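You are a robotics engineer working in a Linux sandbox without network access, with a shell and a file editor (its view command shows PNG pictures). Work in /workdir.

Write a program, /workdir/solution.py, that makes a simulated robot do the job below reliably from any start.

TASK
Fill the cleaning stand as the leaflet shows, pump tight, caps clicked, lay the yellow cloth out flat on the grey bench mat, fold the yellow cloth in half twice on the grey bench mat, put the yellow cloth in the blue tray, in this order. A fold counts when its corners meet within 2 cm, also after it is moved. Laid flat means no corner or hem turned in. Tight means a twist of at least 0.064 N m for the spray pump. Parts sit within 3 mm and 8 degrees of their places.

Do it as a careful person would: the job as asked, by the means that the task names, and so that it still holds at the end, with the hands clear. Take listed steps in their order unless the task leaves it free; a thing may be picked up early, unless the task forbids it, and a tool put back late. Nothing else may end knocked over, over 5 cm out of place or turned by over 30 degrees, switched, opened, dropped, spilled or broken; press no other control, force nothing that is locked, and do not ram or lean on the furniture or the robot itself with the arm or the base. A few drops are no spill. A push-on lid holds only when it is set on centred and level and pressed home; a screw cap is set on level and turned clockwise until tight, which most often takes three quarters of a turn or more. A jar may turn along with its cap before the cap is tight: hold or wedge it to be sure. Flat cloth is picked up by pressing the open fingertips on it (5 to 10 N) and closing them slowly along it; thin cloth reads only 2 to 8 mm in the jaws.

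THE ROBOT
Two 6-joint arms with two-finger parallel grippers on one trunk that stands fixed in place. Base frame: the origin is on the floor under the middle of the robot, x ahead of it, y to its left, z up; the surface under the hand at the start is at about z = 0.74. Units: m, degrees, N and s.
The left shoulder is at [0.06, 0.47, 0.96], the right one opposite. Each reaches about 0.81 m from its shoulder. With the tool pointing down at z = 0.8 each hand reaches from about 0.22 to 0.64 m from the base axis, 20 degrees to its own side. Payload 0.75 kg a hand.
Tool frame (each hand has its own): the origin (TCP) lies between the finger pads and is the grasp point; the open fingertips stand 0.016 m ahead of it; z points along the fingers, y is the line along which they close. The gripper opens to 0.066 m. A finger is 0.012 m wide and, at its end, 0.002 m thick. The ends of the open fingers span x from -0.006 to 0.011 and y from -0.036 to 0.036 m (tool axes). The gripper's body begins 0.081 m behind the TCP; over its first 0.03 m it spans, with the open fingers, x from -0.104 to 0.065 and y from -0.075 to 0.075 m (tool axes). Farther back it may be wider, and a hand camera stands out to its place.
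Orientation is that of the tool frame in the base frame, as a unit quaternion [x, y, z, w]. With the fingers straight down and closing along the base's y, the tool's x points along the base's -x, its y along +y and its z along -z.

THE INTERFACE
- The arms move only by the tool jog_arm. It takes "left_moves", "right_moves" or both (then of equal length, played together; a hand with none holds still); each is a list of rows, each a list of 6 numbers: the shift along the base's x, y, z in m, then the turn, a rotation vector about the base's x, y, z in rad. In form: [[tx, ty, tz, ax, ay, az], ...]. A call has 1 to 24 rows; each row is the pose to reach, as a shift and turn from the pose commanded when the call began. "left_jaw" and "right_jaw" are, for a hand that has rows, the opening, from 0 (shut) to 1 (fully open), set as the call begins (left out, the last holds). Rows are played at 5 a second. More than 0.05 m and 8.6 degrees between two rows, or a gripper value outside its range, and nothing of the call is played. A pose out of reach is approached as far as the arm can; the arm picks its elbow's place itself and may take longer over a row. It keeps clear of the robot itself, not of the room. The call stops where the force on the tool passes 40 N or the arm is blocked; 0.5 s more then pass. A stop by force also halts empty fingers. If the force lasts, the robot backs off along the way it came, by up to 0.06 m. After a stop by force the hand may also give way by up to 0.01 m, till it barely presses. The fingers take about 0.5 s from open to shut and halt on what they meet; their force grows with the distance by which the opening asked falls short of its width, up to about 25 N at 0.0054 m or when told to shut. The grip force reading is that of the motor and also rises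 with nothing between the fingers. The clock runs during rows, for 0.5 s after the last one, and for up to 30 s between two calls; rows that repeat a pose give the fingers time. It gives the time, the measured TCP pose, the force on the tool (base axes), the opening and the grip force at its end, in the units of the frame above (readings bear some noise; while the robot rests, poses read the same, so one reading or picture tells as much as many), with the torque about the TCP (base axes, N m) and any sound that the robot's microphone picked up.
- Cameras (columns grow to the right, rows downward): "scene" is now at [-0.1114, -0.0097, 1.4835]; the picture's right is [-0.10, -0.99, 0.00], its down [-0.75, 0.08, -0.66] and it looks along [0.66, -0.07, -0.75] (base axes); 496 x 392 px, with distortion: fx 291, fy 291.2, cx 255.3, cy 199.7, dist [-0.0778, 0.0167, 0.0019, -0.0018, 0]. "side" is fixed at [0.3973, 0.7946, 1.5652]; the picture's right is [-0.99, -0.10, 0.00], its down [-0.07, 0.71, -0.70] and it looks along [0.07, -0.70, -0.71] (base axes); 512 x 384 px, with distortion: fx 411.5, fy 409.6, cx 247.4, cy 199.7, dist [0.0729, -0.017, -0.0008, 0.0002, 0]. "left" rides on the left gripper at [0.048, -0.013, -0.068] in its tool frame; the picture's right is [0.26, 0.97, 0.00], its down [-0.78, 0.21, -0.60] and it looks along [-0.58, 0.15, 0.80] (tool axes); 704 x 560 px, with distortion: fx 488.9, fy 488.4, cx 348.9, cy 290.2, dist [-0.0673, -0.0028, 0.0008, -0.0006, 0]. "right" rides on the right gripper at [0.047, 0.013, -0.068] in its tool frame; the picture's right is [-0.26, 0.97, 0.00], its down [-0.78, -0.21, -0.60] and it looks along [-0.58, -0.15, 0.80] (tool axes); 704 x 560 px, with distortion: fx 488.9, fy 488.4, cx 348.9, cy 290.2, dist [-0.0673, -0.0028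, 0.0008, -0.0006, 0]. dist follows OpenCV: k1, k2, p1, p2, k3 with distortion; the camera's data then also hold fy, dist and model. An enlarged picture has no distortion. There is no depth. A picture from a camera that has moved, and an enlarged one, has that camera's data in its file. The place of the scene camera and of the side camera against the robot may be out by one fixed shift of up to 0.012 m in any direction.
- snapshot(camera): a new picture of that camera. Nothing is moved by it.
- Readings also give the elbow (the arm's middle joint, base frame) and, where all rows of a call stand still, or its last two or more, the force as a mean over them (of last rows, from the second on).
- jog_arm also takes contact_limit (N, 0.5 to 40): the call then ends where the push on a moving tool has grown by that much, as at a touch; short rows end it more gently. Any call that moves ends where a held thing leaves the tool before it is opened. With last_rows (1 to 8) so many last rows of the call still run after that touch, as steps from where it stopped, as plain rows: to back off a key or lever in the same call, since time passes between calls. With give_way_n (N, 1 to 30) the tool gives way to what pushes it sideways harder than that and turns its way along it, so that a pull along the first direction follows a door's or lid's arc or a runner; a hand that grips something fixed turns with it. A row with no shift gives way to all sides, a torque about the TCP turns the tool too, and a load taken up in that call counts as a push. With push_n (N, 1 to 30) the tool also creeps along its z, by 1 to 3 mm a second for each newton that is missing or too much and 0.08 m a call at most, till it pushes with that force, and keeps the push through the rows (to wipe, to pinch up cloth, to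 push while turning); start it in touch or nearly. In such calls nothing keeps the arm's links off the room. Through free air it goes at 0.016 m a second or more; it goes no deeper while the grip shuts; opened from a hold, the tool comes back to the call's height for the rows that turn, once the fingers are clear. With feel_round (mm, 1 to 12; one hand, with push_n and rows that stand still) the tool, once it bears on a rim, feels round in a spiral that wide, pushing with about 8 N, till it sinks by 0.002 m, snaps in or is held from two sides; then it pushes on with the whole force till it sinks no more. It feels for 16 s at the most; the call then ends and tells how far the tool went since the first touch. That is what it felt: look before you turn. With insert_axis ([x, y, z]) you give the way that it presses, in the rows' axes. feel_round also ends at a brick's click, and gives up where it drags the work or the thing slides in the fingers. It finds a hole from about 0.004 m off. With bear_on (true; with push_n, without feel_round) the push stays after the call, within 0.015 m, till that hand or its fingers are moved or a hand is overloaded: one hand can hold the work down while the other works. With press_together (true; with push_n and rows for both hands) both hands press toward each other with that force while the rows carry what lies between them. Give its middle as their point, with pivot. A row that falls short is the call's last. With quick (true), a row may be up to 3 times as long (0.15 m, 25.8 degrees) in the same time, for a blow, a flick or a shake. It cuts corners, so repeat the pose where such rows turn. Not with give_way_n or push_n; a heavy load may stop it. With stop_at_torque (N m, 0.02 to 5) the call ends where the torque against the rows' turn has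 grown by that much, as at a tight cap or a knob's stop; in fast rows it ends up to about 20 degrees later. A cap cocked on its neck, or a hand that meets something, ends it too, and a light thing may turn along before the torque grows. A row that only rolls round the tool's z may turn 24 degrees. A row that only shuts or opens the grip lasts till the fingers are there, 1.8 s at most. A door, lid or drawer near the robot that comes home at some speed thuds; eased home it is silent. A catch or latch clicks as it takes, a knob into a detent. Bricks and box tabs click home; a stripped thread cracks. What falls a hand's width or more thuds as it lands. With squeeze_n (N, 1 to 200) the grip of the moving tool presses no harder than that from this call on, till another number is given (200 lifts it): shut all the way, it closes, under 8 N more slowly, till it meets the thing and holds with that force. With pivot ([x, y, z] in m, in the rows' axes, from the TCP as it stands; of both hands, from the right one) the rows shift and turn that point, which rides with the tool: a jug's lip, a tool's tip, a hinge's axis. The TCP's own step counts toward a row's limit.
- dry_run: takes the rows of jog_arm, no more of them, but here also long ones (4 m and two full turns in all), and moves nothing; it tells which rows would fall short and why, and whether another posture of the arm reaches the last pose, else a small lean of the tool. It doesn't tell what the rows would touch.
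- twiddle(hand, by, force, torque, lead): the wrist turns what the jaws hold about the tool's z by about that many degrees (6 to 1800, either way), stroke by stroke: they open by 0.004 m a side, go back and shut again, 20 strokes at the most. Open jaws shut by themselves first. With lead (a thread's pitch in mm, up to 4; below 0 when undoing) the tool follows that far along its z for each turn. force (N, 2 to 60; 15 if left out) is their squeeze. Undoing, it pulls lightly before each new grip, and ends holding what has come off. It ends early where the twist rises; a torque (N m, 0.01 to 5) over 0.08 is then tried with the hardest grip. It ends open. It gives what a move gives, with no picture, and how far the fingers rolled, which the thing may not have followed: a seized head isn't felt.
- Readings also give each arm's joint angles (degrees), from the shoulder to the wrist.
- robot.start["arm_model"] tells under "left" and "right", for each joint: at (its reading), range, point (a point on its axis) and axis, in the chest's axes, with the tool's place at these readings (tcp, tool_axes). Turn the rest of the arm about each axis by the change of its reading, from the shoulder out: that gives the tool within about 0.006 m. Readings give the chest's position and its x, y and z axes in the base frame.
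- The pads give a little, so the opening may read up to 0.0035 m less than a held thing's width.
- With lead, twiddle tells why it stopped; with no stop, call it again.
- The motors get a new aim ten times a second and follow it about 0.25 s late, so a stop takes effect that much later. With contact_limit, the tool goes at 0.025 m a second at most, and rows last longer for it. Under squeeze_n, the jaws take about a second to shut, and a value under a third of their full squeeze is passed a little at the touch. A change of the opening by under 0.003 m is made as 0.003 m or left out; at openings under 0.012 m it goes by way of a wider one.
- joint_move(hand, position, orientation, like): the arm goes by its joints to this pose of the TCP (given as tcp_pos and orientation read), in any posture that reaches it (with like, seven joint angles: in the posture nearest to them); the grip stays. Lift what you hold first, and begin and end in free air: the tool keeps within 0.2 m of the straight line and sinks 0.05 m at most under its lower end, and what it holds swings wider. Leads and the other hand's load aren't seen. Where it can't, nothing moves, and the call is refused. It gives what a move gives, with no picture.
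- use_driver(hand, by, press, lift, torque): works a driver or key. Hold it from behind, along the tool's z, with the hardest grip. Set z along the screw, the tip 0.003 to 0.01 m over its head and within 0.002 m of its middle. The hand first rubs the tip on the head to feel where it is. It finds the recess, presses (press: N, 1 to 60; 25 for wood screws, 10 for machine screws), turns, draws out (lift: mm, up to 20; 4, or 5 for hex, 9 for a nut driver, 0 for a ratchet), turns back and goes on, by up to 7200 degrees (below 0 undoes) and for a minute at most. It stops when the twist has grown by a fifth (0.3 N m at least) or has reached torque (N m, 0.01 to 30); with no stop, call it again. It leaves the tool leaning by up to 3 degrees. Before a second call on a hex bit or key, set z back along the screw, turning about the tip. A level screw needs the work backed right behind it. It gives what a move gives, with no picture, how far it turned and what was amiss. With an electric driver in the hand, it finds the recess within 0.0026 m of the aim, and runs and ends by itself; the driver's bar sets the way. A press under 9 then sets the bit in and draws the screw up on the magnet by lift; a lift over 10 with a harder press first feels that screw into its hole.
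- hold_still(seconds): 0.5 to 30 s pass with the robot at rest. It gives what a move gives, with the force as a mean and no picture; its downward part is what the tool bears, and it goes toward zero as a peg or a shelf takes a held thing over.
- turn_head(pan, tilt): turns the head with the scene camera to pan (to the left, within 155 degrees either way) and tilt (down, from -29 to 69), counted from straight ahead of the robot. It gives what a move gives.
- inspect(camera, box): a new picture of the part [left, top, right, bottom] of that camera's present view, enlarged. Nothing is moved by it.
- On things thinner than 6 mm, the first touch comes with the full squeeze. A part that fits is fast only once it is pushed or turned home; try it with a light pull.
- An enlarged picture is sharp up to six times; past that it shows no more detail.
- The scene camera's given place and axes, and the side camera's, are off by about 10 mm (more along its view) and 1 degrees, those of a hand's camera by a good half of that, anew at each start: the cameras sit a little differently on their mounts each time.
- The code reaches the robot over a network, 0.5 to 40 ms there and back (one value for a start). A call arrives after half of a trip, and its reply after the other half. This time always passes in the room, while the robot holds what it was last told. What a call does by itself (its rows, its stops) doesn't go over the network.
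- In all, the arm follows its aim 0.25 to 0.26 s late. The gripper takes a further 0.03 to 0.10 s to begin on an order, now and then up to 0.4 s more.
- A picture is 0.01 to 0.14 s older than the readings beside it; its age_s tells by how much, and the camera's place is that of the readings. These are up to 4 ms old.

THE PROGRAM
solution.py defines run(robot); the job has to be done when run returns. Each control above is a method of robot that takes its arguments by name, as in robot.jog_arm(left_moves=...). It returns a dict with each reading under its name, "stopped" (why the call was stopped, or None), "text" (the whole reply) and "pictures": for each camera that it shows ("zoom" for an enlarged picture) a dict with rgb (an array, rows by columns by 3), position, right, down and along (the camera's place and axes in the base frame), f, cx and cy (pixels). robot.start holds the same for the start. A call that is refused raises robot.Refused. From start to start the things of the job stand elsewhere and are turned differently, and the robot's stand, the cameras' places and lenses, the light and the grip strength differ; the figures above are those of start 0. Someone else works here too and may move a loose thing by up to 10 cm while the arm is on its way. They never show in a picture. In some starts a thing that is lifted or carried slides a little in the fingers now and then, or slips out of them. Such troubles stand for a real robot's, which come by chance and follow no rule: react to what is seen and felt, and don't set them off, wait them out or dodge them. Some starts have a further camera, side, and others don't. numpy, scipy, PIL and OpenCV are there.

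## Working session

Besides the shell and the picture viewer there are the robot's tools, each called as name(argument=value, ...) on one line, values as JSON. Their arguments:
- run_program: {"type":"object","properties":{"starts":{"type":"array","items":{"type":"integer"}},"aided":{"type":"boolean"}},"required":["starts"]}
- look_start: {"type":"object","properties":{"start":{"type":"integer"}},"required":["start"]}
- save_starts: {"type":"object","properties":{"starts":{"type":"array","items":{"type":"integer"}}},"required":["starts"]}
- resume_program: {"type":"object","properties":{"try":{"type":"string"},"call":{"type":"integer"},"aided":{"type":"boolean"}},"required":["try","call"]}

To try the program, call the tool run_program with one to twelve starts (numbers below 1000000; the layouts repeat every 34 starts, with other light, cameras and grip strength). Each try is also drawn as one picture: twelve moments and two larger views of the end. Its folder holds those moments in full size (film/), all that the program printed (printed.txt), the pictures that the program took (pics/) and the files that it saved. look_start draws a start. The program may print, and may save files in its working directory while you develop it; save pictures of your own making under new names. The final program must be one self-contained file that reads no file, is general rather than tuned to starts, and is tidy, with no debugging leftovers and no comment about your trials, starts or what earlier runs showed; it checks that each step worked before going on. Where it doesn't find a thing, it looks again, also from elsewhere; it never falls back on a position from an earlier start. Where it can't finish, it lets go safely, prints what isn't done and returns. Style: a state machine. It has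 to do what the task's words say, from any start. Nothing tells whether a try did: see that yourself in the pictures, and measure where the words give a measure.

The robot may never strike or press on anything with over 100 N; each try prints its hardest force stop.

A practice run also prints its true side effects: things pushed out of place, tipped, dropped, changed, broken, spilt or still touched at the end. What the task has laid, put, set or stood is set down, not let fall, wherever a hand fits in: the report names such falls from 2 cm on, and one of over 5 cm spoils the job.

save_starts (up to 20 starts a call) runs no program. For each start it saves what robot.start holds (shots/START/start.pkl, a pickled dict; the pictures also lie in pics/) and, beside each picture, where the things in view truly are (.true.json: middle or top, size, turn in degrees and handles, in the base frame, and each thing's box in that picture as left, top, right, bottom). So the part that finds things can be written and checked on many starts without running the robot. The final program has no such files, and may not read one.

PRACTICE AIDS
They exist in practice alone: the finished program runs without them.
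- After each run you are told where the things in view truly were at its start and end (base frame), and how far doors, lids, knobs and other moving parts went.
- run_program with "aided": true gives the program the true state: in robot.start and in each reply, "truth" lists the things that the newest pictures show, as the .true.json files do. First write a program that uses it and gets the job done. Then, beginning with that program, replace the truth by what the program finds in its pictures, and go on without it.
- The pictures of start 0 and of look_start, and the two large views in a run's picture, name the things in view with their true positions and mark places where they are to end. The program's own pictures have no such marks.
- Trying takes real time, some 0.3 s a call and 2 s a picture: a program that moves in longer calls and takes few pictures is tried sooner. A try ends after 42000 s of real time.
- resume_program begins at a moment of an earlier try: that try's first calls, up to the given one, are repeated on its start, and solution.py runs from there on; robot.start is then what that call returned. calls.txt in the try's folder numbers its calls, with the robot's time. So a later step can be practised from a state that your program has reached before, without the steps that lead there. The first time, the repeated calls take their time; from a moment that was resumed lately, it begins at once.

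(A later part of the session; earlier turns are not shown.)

run_program(starts=[45,52,69,84,98,144,195,173,146], aided=true)

```text
start 45: the program ran to its end; ended at 964 s after 683 calls; force stops 0; side effects: none; picture: runs/028_start45/film.png
truly, at the start (base frame, m): spray bottle middle [0.393, -0.144, 0.781], turned -6.0 degrees; swab tube middle [0.453, 0.052, 0.778], turned -118.0 degrees; dust blower middle [0.455, 0.144, 0.799], turned -20.0 degrees; dust brush middle [0.343, 0.137, 0.799], turned -98.0 degrees; spray pump middle [0.375, -0.013, 0.753], turned 119.0 degrees; blue cap middle [0.446, -0.001, 0.751], turned 121.0 degrees; green cap middle [0.457, 0.219, 0.748], turned 142.0 degrees; yellow cloth middle [0.513, -0.234, 0.761], its own corners [[0.501, -0.145, 0.743], [0.539, -0.239, 0.743], [0.611, -0.341, 0.743], [0.441, -0.183, 0.753]], 24% lying open; grey bench mat top [0.595, -0.17, 0.74], turned -90.0 degrees; care tray top [0.445, -0.482, 0.744], turned -90.0 degrees; drilled block middle [0.339, 0.107, 0.772], turned -98.0 degrees; blue tray middle [0.445, -0.482, 0.751], turned -90.0 degrees
truly, at the end (base frame, m): spray bottle middle [0.549, 0.157, 0.786], turned -33.0 degrees; swab tube middle [0.549, 0.073, 0.783], turned 122.0 degrees; dust blower middle [0.55, 0.026, 0.804], turned -45.0 degrees; dust brush middle [0.549, 0.109, 0.8], turned -111.0 degrees; spray pump middle [0.549, 0.157, 0.803], turned 70.0 degrees; blue cap middle [0.549, 0.157, 0.841], turned 137.0 degrees; green cap middle [0.549, 0.073, 0.819], turned 85.0 degrees; yellow cloth middle [0.439, -0.187, 0.754], its own corners [[0.494, -0.242, 0.756], [0.304, -0.069, 0.756], [0.461, -0.312, 0.76], [0.476, -0.242, 0.743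]], 39% lying open; grey bench mat top [0.595, -0.17, 0.74], turned -90.0 degrees; care tray top [0.444, -0.48, 0.744], turned -90.0 degrees; press bar middle [0.313, 0.695, 0.756], turned -90.0 degrees; phone frame middle [0.345, 0.445, 0.756], turned -90.0 degrees; thumb nut middle [0.385, 0.607, 0.751], turned -90.0 degrees; press parts board middle [0.353, 0.695, 0.746], turned -90.0 degrees; blue tray middle [0.444, -0.48, 0.751], turned -90.0 degrees; press pad middle [0.385, 0.757, 0.754], turned -90.0 degrees

start 52: the program ran to its end; ended at 1086 s after 730 calls; force stops 1, the hardest at 40 N; side effects: none; picture: runs/028_start52/film.png
truly, at the start (base frame, m): spray bottle middle [0.438, 0.002, 0.781], turned 88.0 degrees; swab tube middle [0.234, 0.157, 0.778], turned 11.0 degrees; dust blower middle [0.388, 0.292, 0.799], turned 2.0 degrees; dust brush middle [0.32, 0.186, 0.799], turned -105.0 degrees; spray pump middle [0.468, 0.29, 0.753], turned 35.0 degrees; blue cap middle [0.4, 0.199, 0.751], turned -45.0 degrees; green cap middle [0.39, 0.11, 0.748], turned 27.0 degrees; yellow cloth middle [0.436, -0.207, 0.757], its own corners [[0.396, -0.115, 0.743], [0.465, -0.191, 0.743], [0.561, -0.287, 0.766], [0.305, -0.248, 0.743]], 37% lying open; grey bench mat top [0.545, -0.12, 0.74], turned -90.0 degrees; care tray top [0.395, -0.432, 0.744], turned -90.0 degrees; drilled block middle [0.312, 0.157, 0.772], turned -105.0 degrees; leaflet middle [0.671, 0.126, 0.873], turned -85.0 degrees; blue tray middle [0.395, -0.432, 0.751], turned -90.0 degrees; glass back middle [0.4, 0.495, 0.753], turned -90.0 degrees; large parts board middle [0.414, 0.495, 0.746], turned -90.0 degrees; phone frame middle [0.295, 0.495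, 0.756], turned -90.0 degrees
truly, at the end (base frame, m): spray bottle middle [0.499, 0.207, 0.786], turned 89.0 degrees; swab tube middle [0.499, 0.123, 0.783], turned 107.0 degrees; dust blower middle [0.5, 0.08, 0.806], turned 120.0 degrees; dust brush middle [0.499, 0.159, 0.8], turned -140.0 degrees; spray pump middle [0.499, 0.207, 0.805], turned 96.0 degrees; blue cap middle [0.499, 0.207, 0.842], turned -46.0 degrees; green cap middle [0.499, 0.123, 0.819], turned 3.0 degrees; yellow cloth middle [0.463, -0.142, 0.748], its own corners [[0.413, -0.299, 0.75], [0.409, -0.288, 0.743], [0.399, 0.006, 0.744], [0.387, -0.006, 0.743]], 50% lying open; grey bench mat top [0.545, -0.12, 0.74], turned -90.0 degrees; care tray top [0.395, -0.432, 0.744], turned -90.0 degrees; phone frame middle [0.295, 0.495, 0.756], turned -90.0 degrees; thumb nut middle [0.335, 0.657, 0.751], turned -90.0 degrees; blue tray middle [0.395, -0.432, 0.751], turned -90.0 degrees; press bar middle [0.263, 0.745, 0.756], turned -90.0 degrees; glass back middle [0.4, 0.495, 0.753], turned -90.0 degrees; large parts board middle [0.414, 0.495, 0.746], turned -90.0 degrees

start 69: the program ran to its end; ended at 626 s after 507 calls; force stops 0; side effects: none; picture: runs/028_start69/film.png
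truly, at the start (base frame, m): spray bottle middle [0.298, 0.083, 0.781], turned 149.0 degrees; swab tube middle [0.404, 0.227, 0.778], turned 73.0 degrees; dust blower middle [0.46, 0.429, 0.799], turned 62.0 degrees; dust brush middle [0.303, 0.318, 0.799], turned -71.0 degrees; spray pump middle [0.467, 0.322, 0.753], turned 69.0 degrees; blue cap middle [0.326, 0.399, 0.751], turned 64.0 degrees; green cap middle [0.376, 0.146, 0.748], turned -76.0 degrees; yellow cloth middle [0.427, -0.018, 0.76], its own corners [[0.426, 0.075, 0.743], [0.462, -0.027, 0.743], [0.49, -0.16, 0.743], [0.318, 0.014, 0.743]], 33% lying open; grey bench mat top [0.595, 0.03, 0.74], turned -90.0 degrees; care tray top [0.445, -0.282, 0.744], turned -90.0 degrees; blue tray middle [0.445, -0.282, 0.751], turned -90.0 degrees; drilled block middle [0.313, 0.29, 0.772], turned -71.0 degrees
truly, at the end (base frame, m): spray bottle middle [0.549, 0.357, 0.786], turned 166.0 degrees; swab tube middle [0.549, 0.273, 0.783], turned 19.0 degrees; dust blower middle [0.548, 0.227, 0.804], turned 154.0 degrees; dust brush middle [0.549, 0.309, 0.8], turned -106.0 degrees; spray pump middle [0.549, 0.357, 0.803], turned -135.0 degrees; blue cap middle [0.549, 0.357, 0.841], turned 18.0 degrees; green cap middle [0.549, 0.273, 0.819], turned -105.0 degrees; yellow cloth middle [0.443, -0.288, 0.756], its own corners [[0.511, -0.355, 0.772], [0.509, -0.353, 0.748], [0.523, -0.351, 0.753], [0.522, -0.354, 0.761]], 27% lying open; grey bench mat top [0.595, 0.03, 0.74], turned -90.0 degrees; care tray top [0.445, -0.282, 0.744], turned -90.0 degrees; phone frame middle [0.345, 0.645, 0.756], turned -90.0 degrees; glass back middle [0.45, 0.645, 0.753], turned -90.0 degrees; large parts board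 middle [0.463, 0.645, 0.746], turned -90.0 degrees; drilled block middle [0.313, 0.29, 0.772], turned -70.0 degrees; thumb nut middle [0.385, 0.807, 0.751], turned -90.0 degrees; blue tray middle [0.445, -0.282, 0.751], turned -90.0 degrees

start 84: the program ran to its end; ended at 1038 s after 741 calls; force stops 0; side effects: none; picture: runs/028_start84/film.png
truly, at the start (base frame, m): spray bottle middle [0.403, 0.169, 0.781], turned -62.0 degrees; swab tube middle [0.44, 0.035, 0.778], turned 96.0 degrees; dust blower middle [0.542, 0.306, 0.799], turned 155.0 degrees; dust brush middle [0.357, 0.306, 0.799], turned -89.0 degrees; spray pump middle [0.436, 0.264, 0.753], turned 95.0 degrees; blue cap middle [0.467, 0.165, 0.751], turned 140.0 degrees; green cap middle [0.487, 0.1, 0.748], turned -77.0 degrees; yellow cloth middle [0.496, -0.118, 0.758], its own corners [[0.467, -0.024, 0.743], [0.532, -0.101, 0.743], [0.611, -0.211, 0.771], [0.37, -0.138, 0.743]], 37% lying open; grey bench mat top [0.645, -0.07, 0.74], turned -90.0 degrees; care tray top [0.495, -0.382, 0.744], turned -90.0 degrees; drilled block middle [0.357, 0.276, 0.772], turned -89.0 degrees; blue tray middle [0.495, -0.382, 0.751], turned -90.0 degrees; phone frame middle [0.395, 0.545, 0.756], turned -90.0 degrees; leaflet middle [0.813, 0.177, 0.873], turned -102.0 degrees
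truly, at the end (base frame, m): spray bottle middle [0.599, 0.257, 0.786], turned -37.0 degrees; swab tube middle [0.599, 0.173, 0.783], turned -180.0 degrees; dust blower middle [0.598, 0.127, 0.804], turned -169.0 degrees; dust brush middle [0.599, 0.209, 0.8], turned -137.0 degrees; spray pump middle [0.599, 0.257, 0.803], turned 84.0 degrees; blue cap middle [0.599, 0.257, 0.841], turned 151.0 degrees; green cap middle [0.599, 0.173, 0.819], turned -92.0 degrees; yellow cloth middle [0.459, -0.088, 0.746], its own corners [[0.605, -0.159, 0.743], [0.616, -0.148, 0.748], [0.321, -0.166, 0.758], [0.309, -0.156, 0.75]], 53% lying open; grey bench mat top [0.645, -0.07, 0.74], turned -90.0 degrees; care tray top [0.496, -0.381, 0.744], turned -90.0 degrees; phone frame middle [0.395, 0.545, 0.756], turned -90.0 degrees; thumb nut middle [0.435, 0.707, 0.751], turned -90.0 degrees; press bar middle [0.363, 0.795, 0.756], turned -90.0 degrees; glass back middle [0.5, 0.545, 0.753], turned -90.0 degrees; large parts board middle [0.514, 0.545, 0.746], turned -90.0 degrees; blue tray middle [0.496, -0.381, 0.751], turned -90.0 degrees

start 98: the program ran to its end; ended at 1061 s after 743 calls; force stops 0; side effects: none; picture: runs/028_start98/film.png
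truly, at the start (base frame, m): spray bottle middle [0.54, 0.237, 0.781], turned -68.0 degrees; swab tube middle [0.487, 0.278, 0.778], turned 22.0 degrees; dust blower middle [0.413, 0.303, 0.799], turned -177.0 degrees; dust brush middle [0.353, 0.21, 0.799], turned -67.0 degrees; spray pump middle [0.417, -0.051, 0.753], turned 148.0 degrees; blue cap middle [0.378, 0.051, 0.751], turned 1.0 degrees; green cap middle [0.392, 0.368, 0.748], turned -109.0 degrees; yellow cloth middle [0.576, -0.165, 0.758], its own corners [[0.55, -0.077, 0.743], [0.61, -0.152, 0.743], [0.696, -0.254, 0.743], [0.448, -0.176, 0.743]], 34% lying open; grey bench mat top [0.645, -0.07, 0.74], turned -90.0 degrees; care tray top [0.495, -0.382, 0.744], turned -90.0 degrees; drilled block middle [0.365, 0.183, 0.772], turned -67.0 degrees; blue tray middle [0.495, -0.382, 0.751], turned -90.0 degrees
truly, at the end (base frame, m): spray bottle middle [0.599, 0.257, 0.786], turned -91.0 degrees; swab tube middle [0.599, 0.173, 0.783], turned 106.0 degrees; dust blower middle [0.599, 0.126, 0.804], turned -46.0 degrees; dust brush middle [0.6, 0.209, 0.8], turned 2.0 degrees; spray pump middle [0.599, 0.257, 0.803], turned 73.0 degrees; blue cap middle [0.599, 0.257, 0.841], turned 26.0 degrees; green cap middle [0.599, 0.173, 0.819], turned -152.0 degrees; yellow cloth middle [0.502, -0.378, 0.756], its own corners [[0.564, -0.452, 0.747], [0.573, -0.451, 0.753], [0.568, -0.456, 0.76], [0.551, -0.454, 0.767]], 27% lying open; grey bench mat top [0.645, -0.07, 0.74], turned -90.0 degrees; care tray top [0.496, -0.381, 0.744], turned -90.0 degrees; phone frame middle [0.395, 0.545, 0.756], turned -90.0 degrees; thumb nut middle [0.435, 0.707, 0.751], turned -90.0 degrees; press bar middle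 [0.363, 0.795, 0.756], turned -90.0 degrees; glass back middle [0.5, 0.545, 0.753], turned -90.0 degrees; large parts board middle [0.514, 0.545, 0.746], turned -90.0 degrees; blue tray middle [0.496, -0.381, 0.751], turned -90.0 degrees

start 144: the program ran to its end; ended at 554 s after 429 calls; force stops 0; side effects: none; picture: runs/028_start144/film.png
truly, at the start (base frame, m): spray bottle middle [0.364, -0.03, 0.781], turned 83.0 degrees; swab tube middle [0.516, -0.089, 0.778], turned 148.0 degrees; dust blower middle [0.307, 0.033, 0.799], turned 104.0 degrees; dust brush middle [0.297, 0.297, 0.799], turned -105.0 degrees; spray pump middle [0.441, 0.132, 0.753], turned -107.0 degrees; blue cap middle [0.299, 0.101, 0.751], turned -134.0 degrees; green cap middle [0.368, 0.198, 0.748], turned -93.0 degrees; yellow cloth middle [0.477, -0.208, 0.758], its own corners [[0.453, -0.118, 0.743], [0.508, -0.197, 0.743], [0.59, -0.309, 0.753], [0.354, -0.204, 0.743]], 35% lying open; grey bench mat top [0.545, -0.12, 0.74], turned -90.0 degrees; care tray top [0.395, -0.432, 0.744], turned -90.0 degrees; drilled block middle [0.29, 0.268, 0.772], turned -105.0 degrees; blue tray middle [0.395, -0.432, 0.751], turned -90.0 degrees
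truly, at the end (base frame, m): spray bottle middle [0.499, 0.207, 0.786], turned 107.0 degrees; swab tube middle [0.499, 0.123, 0.783], turned -115.0 degrees; dust blower middle [0.498, 0.076, 0.804], turned -100.0 degrees; dust brush middle [0.499, 0.159, 0.8], turned -141.0 degrees; spray pump middle [0.499, 0.207, 0.803], turned -156.0 degrees; blue cap middle [0.499, 0.207, 0.841], turned -112.0 degrees; green cap middle [0.499, 0.123, 0.819], turned -139.0 degrees; yellow cloth middle [0.395, -0.431, 0.756], its own corners [[0.457, -0.499, 0.774], [0.457, -0.504, 0.747], [0.47, -0.5, 0.753], [0.47, -0.497, 0.77]], 27% lying open; grey bench mat top [0.545, -0.12, 0.74], turned -90.0 degrees; care tray top [0.395, -0.432, 0.744], turned -90.0 degrees; phone frame middle [0.295, 0.495, 0.756], turned -90.0 degrees; thumb nut middle [0.335, 0.657, 0.751], turned -90.0 degrees; press bar middle [0.263, 0.745, 0.756], turned -90.0 degrees; glass back middle [0.4, 0.495, 0.753], turned -90.0 degrees; blue tray middle [0.395, -0.432, 0.751], turned -90.0 degrees; large parts board middle [0.414, 0.495, 0.746], turned -90.0 degrees

start 195: the program ran to its end; ended at 1087 s after 744 calls; force stops 0; side effects: none; picture: runs/028_start195/film.png
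truly, at the start (base frame, m): spray bottle middle [0.342, -0.159, 0.781], turned -93.0 degrees; swab tube middle [0.397, 0.064, 0.778], turned -70.0 degrees; dust blower middle [0.541, 0.23, 0.799], turned 0.0 degrees; dust brush middle [0.319, 0.132, 0.799], turned -105.0 degrees; spray pump middle [0.452, -0.044, 0.753], turned 70.0 degrees; blue cap middle [0.345, 0.218, 0.751], turned -48.0 degrees; green cap middle [0.399, 0.187, 0.748], turned 96.0 degrees; yellow cloth middle [0.413, -0.23, 0.761], its own corners [[0.39, -0.146, 0.743], [0.443, -0.23, 0.743], [0.531, -0.309, 0.747], [0.296, -0.205, 0.746]], 25% lying open; grey bench mat top [0.595, -0.22, 0.74], turned -90.0 degrees; care tray top [0.445, -0.532, 0.744], turned -90.0 degrees; drilled block middle [0.311, 0.103, 0.772], turned -105.0 degrees; blue tray middle [0.445, -0.532, 0.751], turned -90.0 degrees; phone frame middle [0.345, 0.395, 0.756], turned -90.0 degrees; glass back middle [0.45, 0.395, 0.753], turned -90.0 degrees; large parts board middle [0.463, 0.395, 0.746], turned -90.0 degrees
truly, at the end (base frame, m): spray bottle middle [0.549, 0.107, 0.786], turned -60.0 degrees; swab tube middle [0.549, 0.023, 0.783], turned -81.0 degrees; dust blower middle [0.55, -0.023, 0.804], turned -47.0 degrees; dust brush middle [0.549, 0.059, 0.8], turned -129.0 degrees; spray pump middle [0.549, 0.107, 0.803], turned -137.0 degrees; blue cap middle [0.549, 0.107, 0.841], turned -40.0 degrees; green cap middle [0.549, 0.023, 0.819], turned -107.0 degrees; yellow cloth middle [0.365, -0.16, 0.751], its own corners [[0.249, -0.111, 0.751], [0.358, -0.269, 0.743], [0.351, -0.303, 0.743], [0.251, -0.109, 0.743]], 37% lying open; grey bench mat top [0.595, -0.22, 0.74], turned -90.0 degrees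; care tray top [0.445, -0.532, 0.744], turned -90.0 degrees; press bar middle [0.313, 0.645, 0.756], turned -90.0 degrees; thumb nut middle [0.385, 0.557, 0.751], turned -90.0 degrees; press parts board middle [0.353, 0.645, 0.746], turned -90.0 degrees; phone frame middle [0.345, 0.395, 0.756], turned -90.0 degrees; blue tray middle [0.445, -0.532, 0.751], turned -90.0 degrees; press pad middle [0.385, 0.707, 0.754], turned -90.0 degrees

start 173: the program ran to its end; ended at 616 s after 466 calls; force stops 0; side effects: none; picture: runs/028_start173/film.png
truly, at the start (base frame, m): spray bottle middle [0.382, -0.014, 0.781], turned -131.0 degrees; swab tube middle [0.39, 0.378, 0.778], turned -170.0 degrees; dust blower middle [0.52, 0.348, 0.799], turned -173.0 degrees; dust brush middle [0.319, 0.265, 0.799], turned -104.0 degrees; spray pump middle [0.479, 0.242, 0.753], turned -81.0 degrees; blue cap middle [0.397, 0.231, 0.751], turned 74.0 degrees; green cap middle [0.325, 0.05, 0.748], turned -130.0 degrees; yellow cloth middle [0.517, -0.12, 0.759], its own corners [[0.489, -0.031, 0.743], [0.553, -0.105, 0.743], [0.608, -0.157, 0.767], [0.397, -0.114, 0.743]], 32% lying open; grey bench mat top [0.595, -0.07, 0.74], turned -90.0 degrees; care tray top [0.445, -0.382, 0.744], turned -90.0 degrees; drilled block middle [0.312, 0.236, 0.772], turned -104.0 degrees; blue tray middle [0.445, -0.382, 0.751], turned -90.0 degrees; leaflet middle [0.728, 0.143, 0.873], turned -93.0 degrees
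truly, at the end (base frame, m): spray bottle middle [0.549, 0.257, 0.786], turned -120.0 degrees; swab tube middle [0.549, 0.173, 0.783], turned 116.0 degrees; dust blower middle [0.549, 0.126, 0.804], turned -54.0 degrees; dust brush middle [0.549, 0.209, 0.8], turned -140.0 degrees; spray pump middle [0.549, 0.257, 0.803], turned -159.0 degrees; blue cap middle [0.549, 0.257, 0.841], turned 122.0 degrees; green cap middle [0.549, 0.173, 0.819], turned -143.0 degrees; yellow cloth middle [0.449, -0.379, 0.756], its own corners [[0.518, -0.458, 0.757], [0.522, -0.444, 0.757], [0.509, -0.453, 0.748], [0.516, -0.446, 0.77]], 27% lying open; grey bench mat top [0.595, -0.07, 0.74], turned -90.0 degrees; care tray top [0.445, -0.382, 0.744], turned -90.0 degrees; phone frame middle [0.345, 0.545, 0.756], turned -90.0 degrees; thumb nut middle [0.385, 0.707, 0.751], turned -90.0 degrees; glass back middle [0.45, 0.545, 0.753], turned -90.0 degrees; large parts board middle [0.464, 0.545, 0.746], turned -90.0 degrees; press bar middle [0.313, 0.795, 0.756], turned -90.0 degrees; blue tray middle [0.445, -0.382, 0.751], turned -90.0 degrees

start 146: the program ran to its end; ended at 746 s after 548 calls; force stops 1, the hardest at 40 N; side effects: none; picture: runs/028_start146/film.png
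truly, at the start (base frame, m): spray bottle middle [0.407, -0.15, 0.781], turned 90.0 degrees; swab tube middle [0.346, -0.009, 0.778], turned 175.0 degrees; dust blower middle [0.291, -0.055, 0.799], turned -78.0 degrees; dust brush middle [0.319, 0.206, 0.799], turned -103.0 degrees; spray pump middle [0.513, 0.239, 0.753], turned -179.0 degrees; blue cap middle [0.531, -0.099, 0.751], turned 111.0 degrees; green cap middle [0.401, 0.223, 0.748], turned 126.0 degrees; yellow cloth middle [0.481, -0.236, 0.761], its own corners [[0.46, -0.155, 0.743], [0.509, -0.239, 0.743], [0.593, -0.323, 0.751], [0.371, -0.202, 0.746]], 24% lying open; grey bench mat top [0.595, -0.17, 0.74], turned -90.0 degrees; care tray top [0.445, -0.482, 0.744], turned -90.0 degrees; drilled block middle [0.312, 0.177, 0.772], turned -103.0 degrees; blue tray middle [0.445, -0.482, 0.751], turned -90.0 degrees; leaflet middle [0.705, -0.081, 0.873], turned -90.0 degrees; phone frame middle [0.345, 0.445, 0.756], turned -90.0 degrees; glass back middle [0.45, 0.445, 0.753], turned -90.0 degrees; large parts board middle [0.463, 0.445, 0.746], turned -90.0 degrees
truly, at the end (base frame, m): spray bottle middle [0.549, 0.157, 0.786], turned 56.0 degrees; swab tube middle [0.549, 0.073, 0.783], turned -114.0 degrees; dust blower middle [0.549, 0.027, 0.804], turned 138.0 degrees; dust brush middle [0.549, 0.109, 0.8], turned -140.0 degrees; spray pump middle [0.549, 0.157, 0.803], turned 28.0 degrees; blue cap middle [0.549, 0.157, 0.841], turned 125.0 degrees; green cap middle [0.549, 0.073, 0.819], turned 79.0 degrees; yellow cloth middle [0.437, -0.481, 0.756], its own corners [[0.516, -0.553, 0.759], [0.513, -0.543, 0.752], [0.495, -0.551, 0.748], [0.505, -0.552, 0.772]], 28% lying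 open; grey bench mat top [0.595, -0.17, 0.74], turned -90.0 degrees; care tray top [0.445, -0.482, 0.744], turned -90.0 degrees; press bar middle [0.313, 0.695, 0.756], turned -90.0 degrees; thumb nut middle [0.385, 0.607, 0.751], turned -90.0 degrees; phone frame middle [0.345, 0.445, 0.756], turned -90.0 degrees; press parts board middle [0.353, 0.695, 0.746], turned -90.0 degrees; blue tray middle [0.445, -0.482, 0.751], turned -90.0 degrees; press pad middle [0.385, 0.757, 0.754], turned -90.0 degrees
```

```bash
cd /workdir/dev; python3 t_hist.py 028 | sed 's/\/\.[0-9]*//g; s/J0\././g' | cut -c1-620; grep -l BUG ../runs/028*/notes.txt; grep -h -A8 BUG ../runs/028*/notes.txt | head -30; python3 t_ev.py 028 | cut -c1-250; python3 t_stow.py 028 | cut -c1-240
```

```text
144 |264 .35 D|283 .66 P|313 J1.0 F1|345 .52 F2|378 .27 stow|415 .27 !cloth is out of reach.|429 .27 The job is done. 554s TRAY 
146  !stroke was cut short. !stroke was cut short.|296 .24 D|315 .3 P|349 .9 P|382 J1.0 F1|415 .53 F2 !fingers have caught on|441 .52 F2 !fingers have caught on|467 .52 F2|498 .27 stow|534 .28 !cloth is out of reach.|548 .28 The job is done. 746s TRAY 
173 |262 .32 P !held thing left the to|289 .26 P|323 .96 P|353 J1.0 F1|385 .51 F2|416 .26 stow|453 .27 !cloth is out of reach.|466 .27 The job is done. 616s TRAY 
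195 |294 .25 P|330 .45 P|361 .76 P|389 .88 P|422 .88 P|453 J1.0 F1 !left hand cannot hold |489 .69 P|520 .51 P|553 J1.0 F1 !left hand cannot hold |589 .72 P|615 .57 P|649 .79 P|679 J1.0 F1|711 .52 noplan P|744 .37 Not done: lay the cloth out fl 1087s TRAY 
45  !green cap is not where|301 .24 D|319 .49 P|353 .79 P|384 J1.0 F1|416 .53 F2|447 .27 stow|482 .27|518 .28 S|537 .32 P !cloth is not where it |548 .32 P|583 .44 P|616 .51 P|648 .35 P|683 .39 Not done: lay the cloth out fl 964s TRAY 
52  !swab tube is not in it|276 .37 P|311 .37 P|345 .34 S|365 .42 P !held thing left the to !force on the tool pass|404 .23 D|423 .23 P|452 .88 P|483 .99 noplan P !held thing left the to|510 .99 noplan P|540 J1.0 F1|572 .52 noplan P|603 .5 P|636 .69 P|666 .99 F1|698 .51 noplan P|730 .5 Not done: lay the cloth out fl 1086s TRAY 
69  !dust blower does not g !dust blower did not st|336 .33 P|366 .98 P|397 J1.0 F1|429 .52 F2|460 .27 stow|494 .27 !cloth is out of reach.|507 .27 The job is done. 626s TRAY 
84  !green cap is not where !dust blower needs anot !dust blower needs anot|352 .37 P|383 .99 F1|417 .53 F2 !fingers have caught on|443 .52 F2 !fingers have caught on|469 .51 F2|500 .27 stow|534 .27|568 .27 S|588 .33 P|622 .86 P|653 J1.0 P|685 J1.0 F1|717 .51 F2 !fingers have caught on Not done: fold the cloth again 1038s TRAY 
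98 |257 .34 D|276 .61 P|307 .84 P|340 J1.0 F1|374 .52 F2|405 .27 stow|438 .27|472 .26 S|491 .25 P|519 .23 D|538 .26 P|569 .37 P|604 .5 P|636 .98 F1|668 .52 F2|699 .27 stow|733 .27 The job is done. 1061s TRAY 
144 345 HH F1 top-ly [11.  1.  7. -4.] d [11.  8.] sighterr [ 4. -1.  3. -3.] lymv [-0. -3.  0.  2.] [-0. -1.  0.  1.] [0. 0. 0. 0.] c-tip [-3. -3. -7. -2.] flap [35. 36.] z [11.  8.]
146 415 HS F1 top-ly [19. 11. 11. -6.] d [22. 13.] sighterr [ 1.  2.  0. -1.] lymv [-0. -7.  1.  4.] [-0. -1. -1.  3.] [-1.  0.  0.  1.] c-tip [ 6.  3. -2. -7.] flap [35. 35.] z [14. 15.]
173 385 SS F1 top-ly [17. 12.  6. -6.] d [21.  8.] sighterr [ 3. -1.  2. -4.] lymv [-0. -5.  1.  4.] [0. 0. 0. 0.] [0. 0. 0. 0.] c-tip [ 5. 10. -7. -7.] flap [35. 36.] z [13. 17.]
195 711 HH F1 top-ly [15.  3. 10. -4.] d [15. 11.] sighterr [1. 2. 4. 1.] lymv [-0. -2.  0.  0.] [0. 0. 0. 1.] [0. 0. 0. 0.] c-tip [ 3. -0. -3. -7.] flap [34. 36.] z [11. 10.]
45 416 HH F1 top-ly [13.  3.  4. -3.] d [13.  5.] sighterr [-0. -1.  3. -2.] lymv [-0. -2.  0.  2.] [-0. -1.  1.  1.] [-1.  0.  0.  0.] c-tip [ 0. -1. -8. -6.] flap [36. 37.] z [14. 10.]
52 572 HH F1 top-ly [15.  9.  7. -1.] d [17.  7.] sighterr [-2.  4.  4.  6.] lymv [-1. -2.  0.  1.] [2. 2. 0. 1.] [-1. -1.  0.  0.] c-tip [  6.   3.  -6. -10.] flap [35. 35.] z [ 8. 14.]
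52 698 HH F1 top-ly [18.  9.  1. -3.] d [21.  4.] sighterr [-1.  3.  2.  3.] lymv [-1. -2.  0.  1.] [0. 1. 0. 0.] [0. 0. 0. 0.] c-tip [  7.   5. -12. -11.] flap [36. 35.] z [ 7. 11.]
69 429 HH F1 top-ly [12.  4. 10. -5.] d [13. 11.] sighterr [1. 1. 8. 1.] lymv [ 0. -6. -0.  4.] [ 0. -1.  1.  2.] [ 0.  0. -0.  2.] c-tip [ 1. -2. -6. -5.] flap [35. 35.] z [9. 9.]
84 417 SH F1 top-ly [19. 15. 11. -6.] d [24. 12.] sighterr [ 1.  2.  4. -1.] lymv [ 1. -8.  1.  8.] [-0. -2.  0.  2.] [0. 1. 0. 0.] c-tip [ 5. 10. -4. -7.] flap [35. 36.] z [11.  9.]
84 717 SS F1 top-ly [ 20.   5.  14. -12.] d [21. 18.] sighterr [ 2.  2.  6. -1.] lymv [ 0. -4.  1.  4.] [ 0. -2.  1.  1.] [-0.  1. -0.  1.] c-tip [  6.  -2.  -1. -13.] flap [36. 35.] z [17.  7.]
98 374 SH F1 top-ly [13.  0.  7. -5.] d [13.  9.] sighterr [-1.  4.  3. -0.] lymv [-0. -2.  0.  3.] [ 1. -1.  1.  1.] [0. 0. 0. 0.] c-tip [ 4. -7. -7. -9.] flap [35. 36.] z [15. 10.]
98 668 HH F1 top-ly [13.  3.  6. -4.] d [13.  7.] sighterr [ 0. -1.  2.  1.] lymv [ 0. -2. -0.  4.] [ 0.  0. -0.  1.] [0. 0. 0. 0.] c-tip [ 3.  0. -6. -8.] flap [35. 35.] z [10.  9.]
144 378 F2 I-O0 [11.  0.] T-B0 [ 7. -4.] w [10.  8.] bias [ 3. -1.] sighterr [-0. -7.] Bmv [-2.  0.] [0. 0.] [0. 0.] after-B: T [ 7. -5.] I [ 6. -9.] O [-10.  -9.] I,O-tip-flap [-9. -7.] [-25.  -7.] max 17
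146 498 F2 I-O0 [15. 10.] T-B0 [10. -8.] w [7. 6.] bias [-0.  1.] sighterr [-0. -1.] Bmv [-4.  1.] [0. 0.] [0. 0.] after-B: T [11. -8.] I [13. -2.] O [ 2. -6.] I,O-tip-flap [-5. -4.] [-15.  -8.] max 14
173 416 F2 I-O0 [17. 13.] T-B0 [ 6. -6.] w [8. 9.] bias [-4. -0.] sighterr [ 3. -3.] Bmv [0. 0.] [0. 0.] [0. 0.] after-B: T [ 9. -5.] I [8. 4.] O [ 6. -9.] I,O-tip-flap [-12.   2.] [-15. -11.] max 13
45 447 F2 I-O0 [13.  2.] T-B0 [ 4. -3.] w [4. 6.] bias [3. 0.] sighterr [-0. -3.] Bmv [-2.  3.] [0. 0.] [0. 0.] after-B: T [ 1. -3.] I [-7. -2.] O [-24.  -3.] I,O-tip-flap [-19.  -2.] [-36.  -3.] max 25
69 460 F2 I-O0 [12.  3.] T-B0 [10. -6.] w [11.  6.] bias [ 6. -0.] sighterr [ 1. -2.] Bmv [-2.  0.] [0. 0.] [0. 0.] after-B: T [ 9. -4.] I [10.  0.] O [-1. -2.] I,O-tip-flap [-10.  -1.] [-21.  -4.] max 11
84 500 F2 I-O0 [ 6. 17.] T-B0 [ 6. -5.] w [9. 6.] bias [3. 0.] sighterr [ 2. -4.] Bmv [-3.  4.] [0. 0.] [0. 0.] after-B: T [ 7. -4.] I [3. 2.] O [-12. -15.] I,O-tip-flap [-16.   2.] [-31. -15.] max 23
98 405 F2 I-O0 [13. -0.] T-B0 [ 7. -6.] w [6. 9.] bias [1. 1.] sighterr [  3. -10.] Bmv [-6.  7.] [0. 0.] [0. 0.] after-B: T [ 7. -6.] I [ 3. -7.] O [-11.  -8.] I,O-tip-flap [-15.  -1.] [-29.  -2.] max 17
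98 699 F2 I-O0 [13.  3.] T-B0 [ 6. -4.] w [6. 9.] bias [1. 1.] sighterr [ 2. -3.] Bmv [-5.  3.] [0. 0.] [0. 0.] after-B: T [ 6. -5.] I [1. 2.] O [-16.  -6.] I,O-tip-flap [-17.   2.] [-34.  -6.] max 22
028_start144 415 before TIO [  7.  -5.   7.  -9.  -9. -10.] 17 after [13. -3. 13. -6.  0. -5.] 15 change [6. 1. 6. 2. 9. 5.] z [ 7. 13. 30. 34.] size [151. 154.] [154. 157.] w 8.4 z taken [ 1. 11. 28. 24.]
028_start146 534 before TIO [11. -9. 13. -3.  2. -6.] 14 after [ 17. -10.  21.  -0.  10.  -0.] 21 change [ 6. -1.  8.  3.  8.  6.] z [ 8. 12. 19. 32.] size [148. 161.] [154. 175.] w 8.6 z taken [ 3. 11. 30. 36.]
028_start173 453 before TIO [ 9. -6.  8.  3.  5. -9.] 13 after [ 12. -10.   9.   4.   6.  -8.] 16 change [ 4. -4.  1.  1.  1.  2.] z [ 8. 17. 17. 30.] size [147. 151.] [149. 163.] w 8.6 z taken [ 3. 16. 17. 37.]
028_start45 482 before TIO [  1.  -3.  -7.  -1. -24.  -1.] 25 after [  5.  -3.  -6.  -2. -26.  -1.] 31 change [ 4. -0.  1. -1. -2.  0.] z [ 7. 15. 21. 33.] size [145. 160.] [149. 171.] w 9.2 z taken [-1.  7. 27. 26.]
028_start45 518 before TIO [  5.  -3.  -6.  -2. -26.  -1.] 31 after [  7.  -3.  -6.  -4. -27.  -4.] 34 change [ 2.  1.  0. -3. -1. -4.] z [ 3.  9. 17. 30.] size [149. 171.] [150. 152.] w 9.5 z taken [-2.  7. 27. 28.]
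028_start69 494 before TIO [ 9. -5. 10.  0. -1. -2.] 11 after [14. -1. 13.  2.  2.  2.] 14 change [5. 3. 3. 1. 3. 4.] z [ 8. 13. 21. 32.] size [149. 151.] [151. 158.] w 9.2 z taken [ 4. 17. 31. 33.]
028_start84 534 before TIO [  6.  -5.   3.   1. -14. -14.] 23 after [  8.  -1.   3.   2. -17. -11.] 27 change [ 2.  4. -0.  0. -4.  2.] z [ 7. 12. 17. 39.] size [146. 149.] [151. 158.] w 9.8 z taken [-0.  6. 16. 19.]
028_start84 568 before TIO [  8.  -1.   3.   2. -17. -11.] 27 after [  7.  -2.   0.   0. -18. -13.] 28 change [-1. -1. -3. -2. -1. -2.] z [ 3.  8. 14. 34.] size [151. 158.] [144. 151.] w 9.8 z taken [-1.  7. 15. 25.]
028_start98 438 before TIO [  6.  -6.   3.  -8. -11.  -7.] 17 after [ 10.  -3.   5.  -3. -14.  -6.] 24 change [ 4.  3.  2.  4. -2.  1.] z [ 7. 12. 20. 41.] size [150. 152.] [151. 160.] w 8.5 z taken [-1.  6. 28. 28.]
028_start98 472 before TIO [ 10.  -3.   5.  -3. -14.  -6.] 24 after [  9.  -4.   3.  -5. -15.  -5.] 24 change [-1. -1. -2. -2. -1.  1.] z [ 3.  7. 16. 32.] size [151. 160.] [148. 151.] w 9.2 z taken [-2.  6. 29. 31.]
028_start98 733 before TIO [  5.  -6.   1.   2. -17.  -3.] 22 after [  9.  -2.   5.   3. -13.   4.] 22 change [4. 4. 3. 2. 4. 7.] z [ 7. 13. 20. 27.] size [149. 158.] [151. 160.] w 8.5 z taken [-2.  4. 30. 28.]
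```

```bash
cd /workdir; ls; wc -l parts/*; ls runs | tail -30
```

```text
dev
out
parts
parts_013
parts_014
parts_015
parts_016
parts_017
parts_020
parts_021
parts_024
parts_028
pics
runs
shots
solution.py
start0
   210 parts/p00_base.py
    66 parts/p10_kin.py
    82 parts/p20_body.py
   179 parts/p30_calib.py
    61 parts/p31_fingers.py
   205 parts/p40_arm.py
   258 parts/p50_shapes.py
   151 parts/p55_things.py
   192 parts/p60_see.py
   212 parts/p65_bench.py
   149 parts/p70_plan.py
    41 parts/p72_mover.py
   364 parts/p75_stand.py
   121 parts/p80_outline.py
   660 parts/p85_cloth.py
   206 parts/p90_job.py
  3157 total
021_start42
021_start50
021_start62
021_start66
021_start87
021_start91
021_start97
022_start112
023_start66
024_start42
024_start46
024_start50
024_start59
024_start62
024_start64
024_start71
024_start78
024_start90
025_start46
026_start46
027_start46
028_start144
028_start146
028_start173
028_start195
028_start45
028_start52
028_start69
028_start84
028_start98
```

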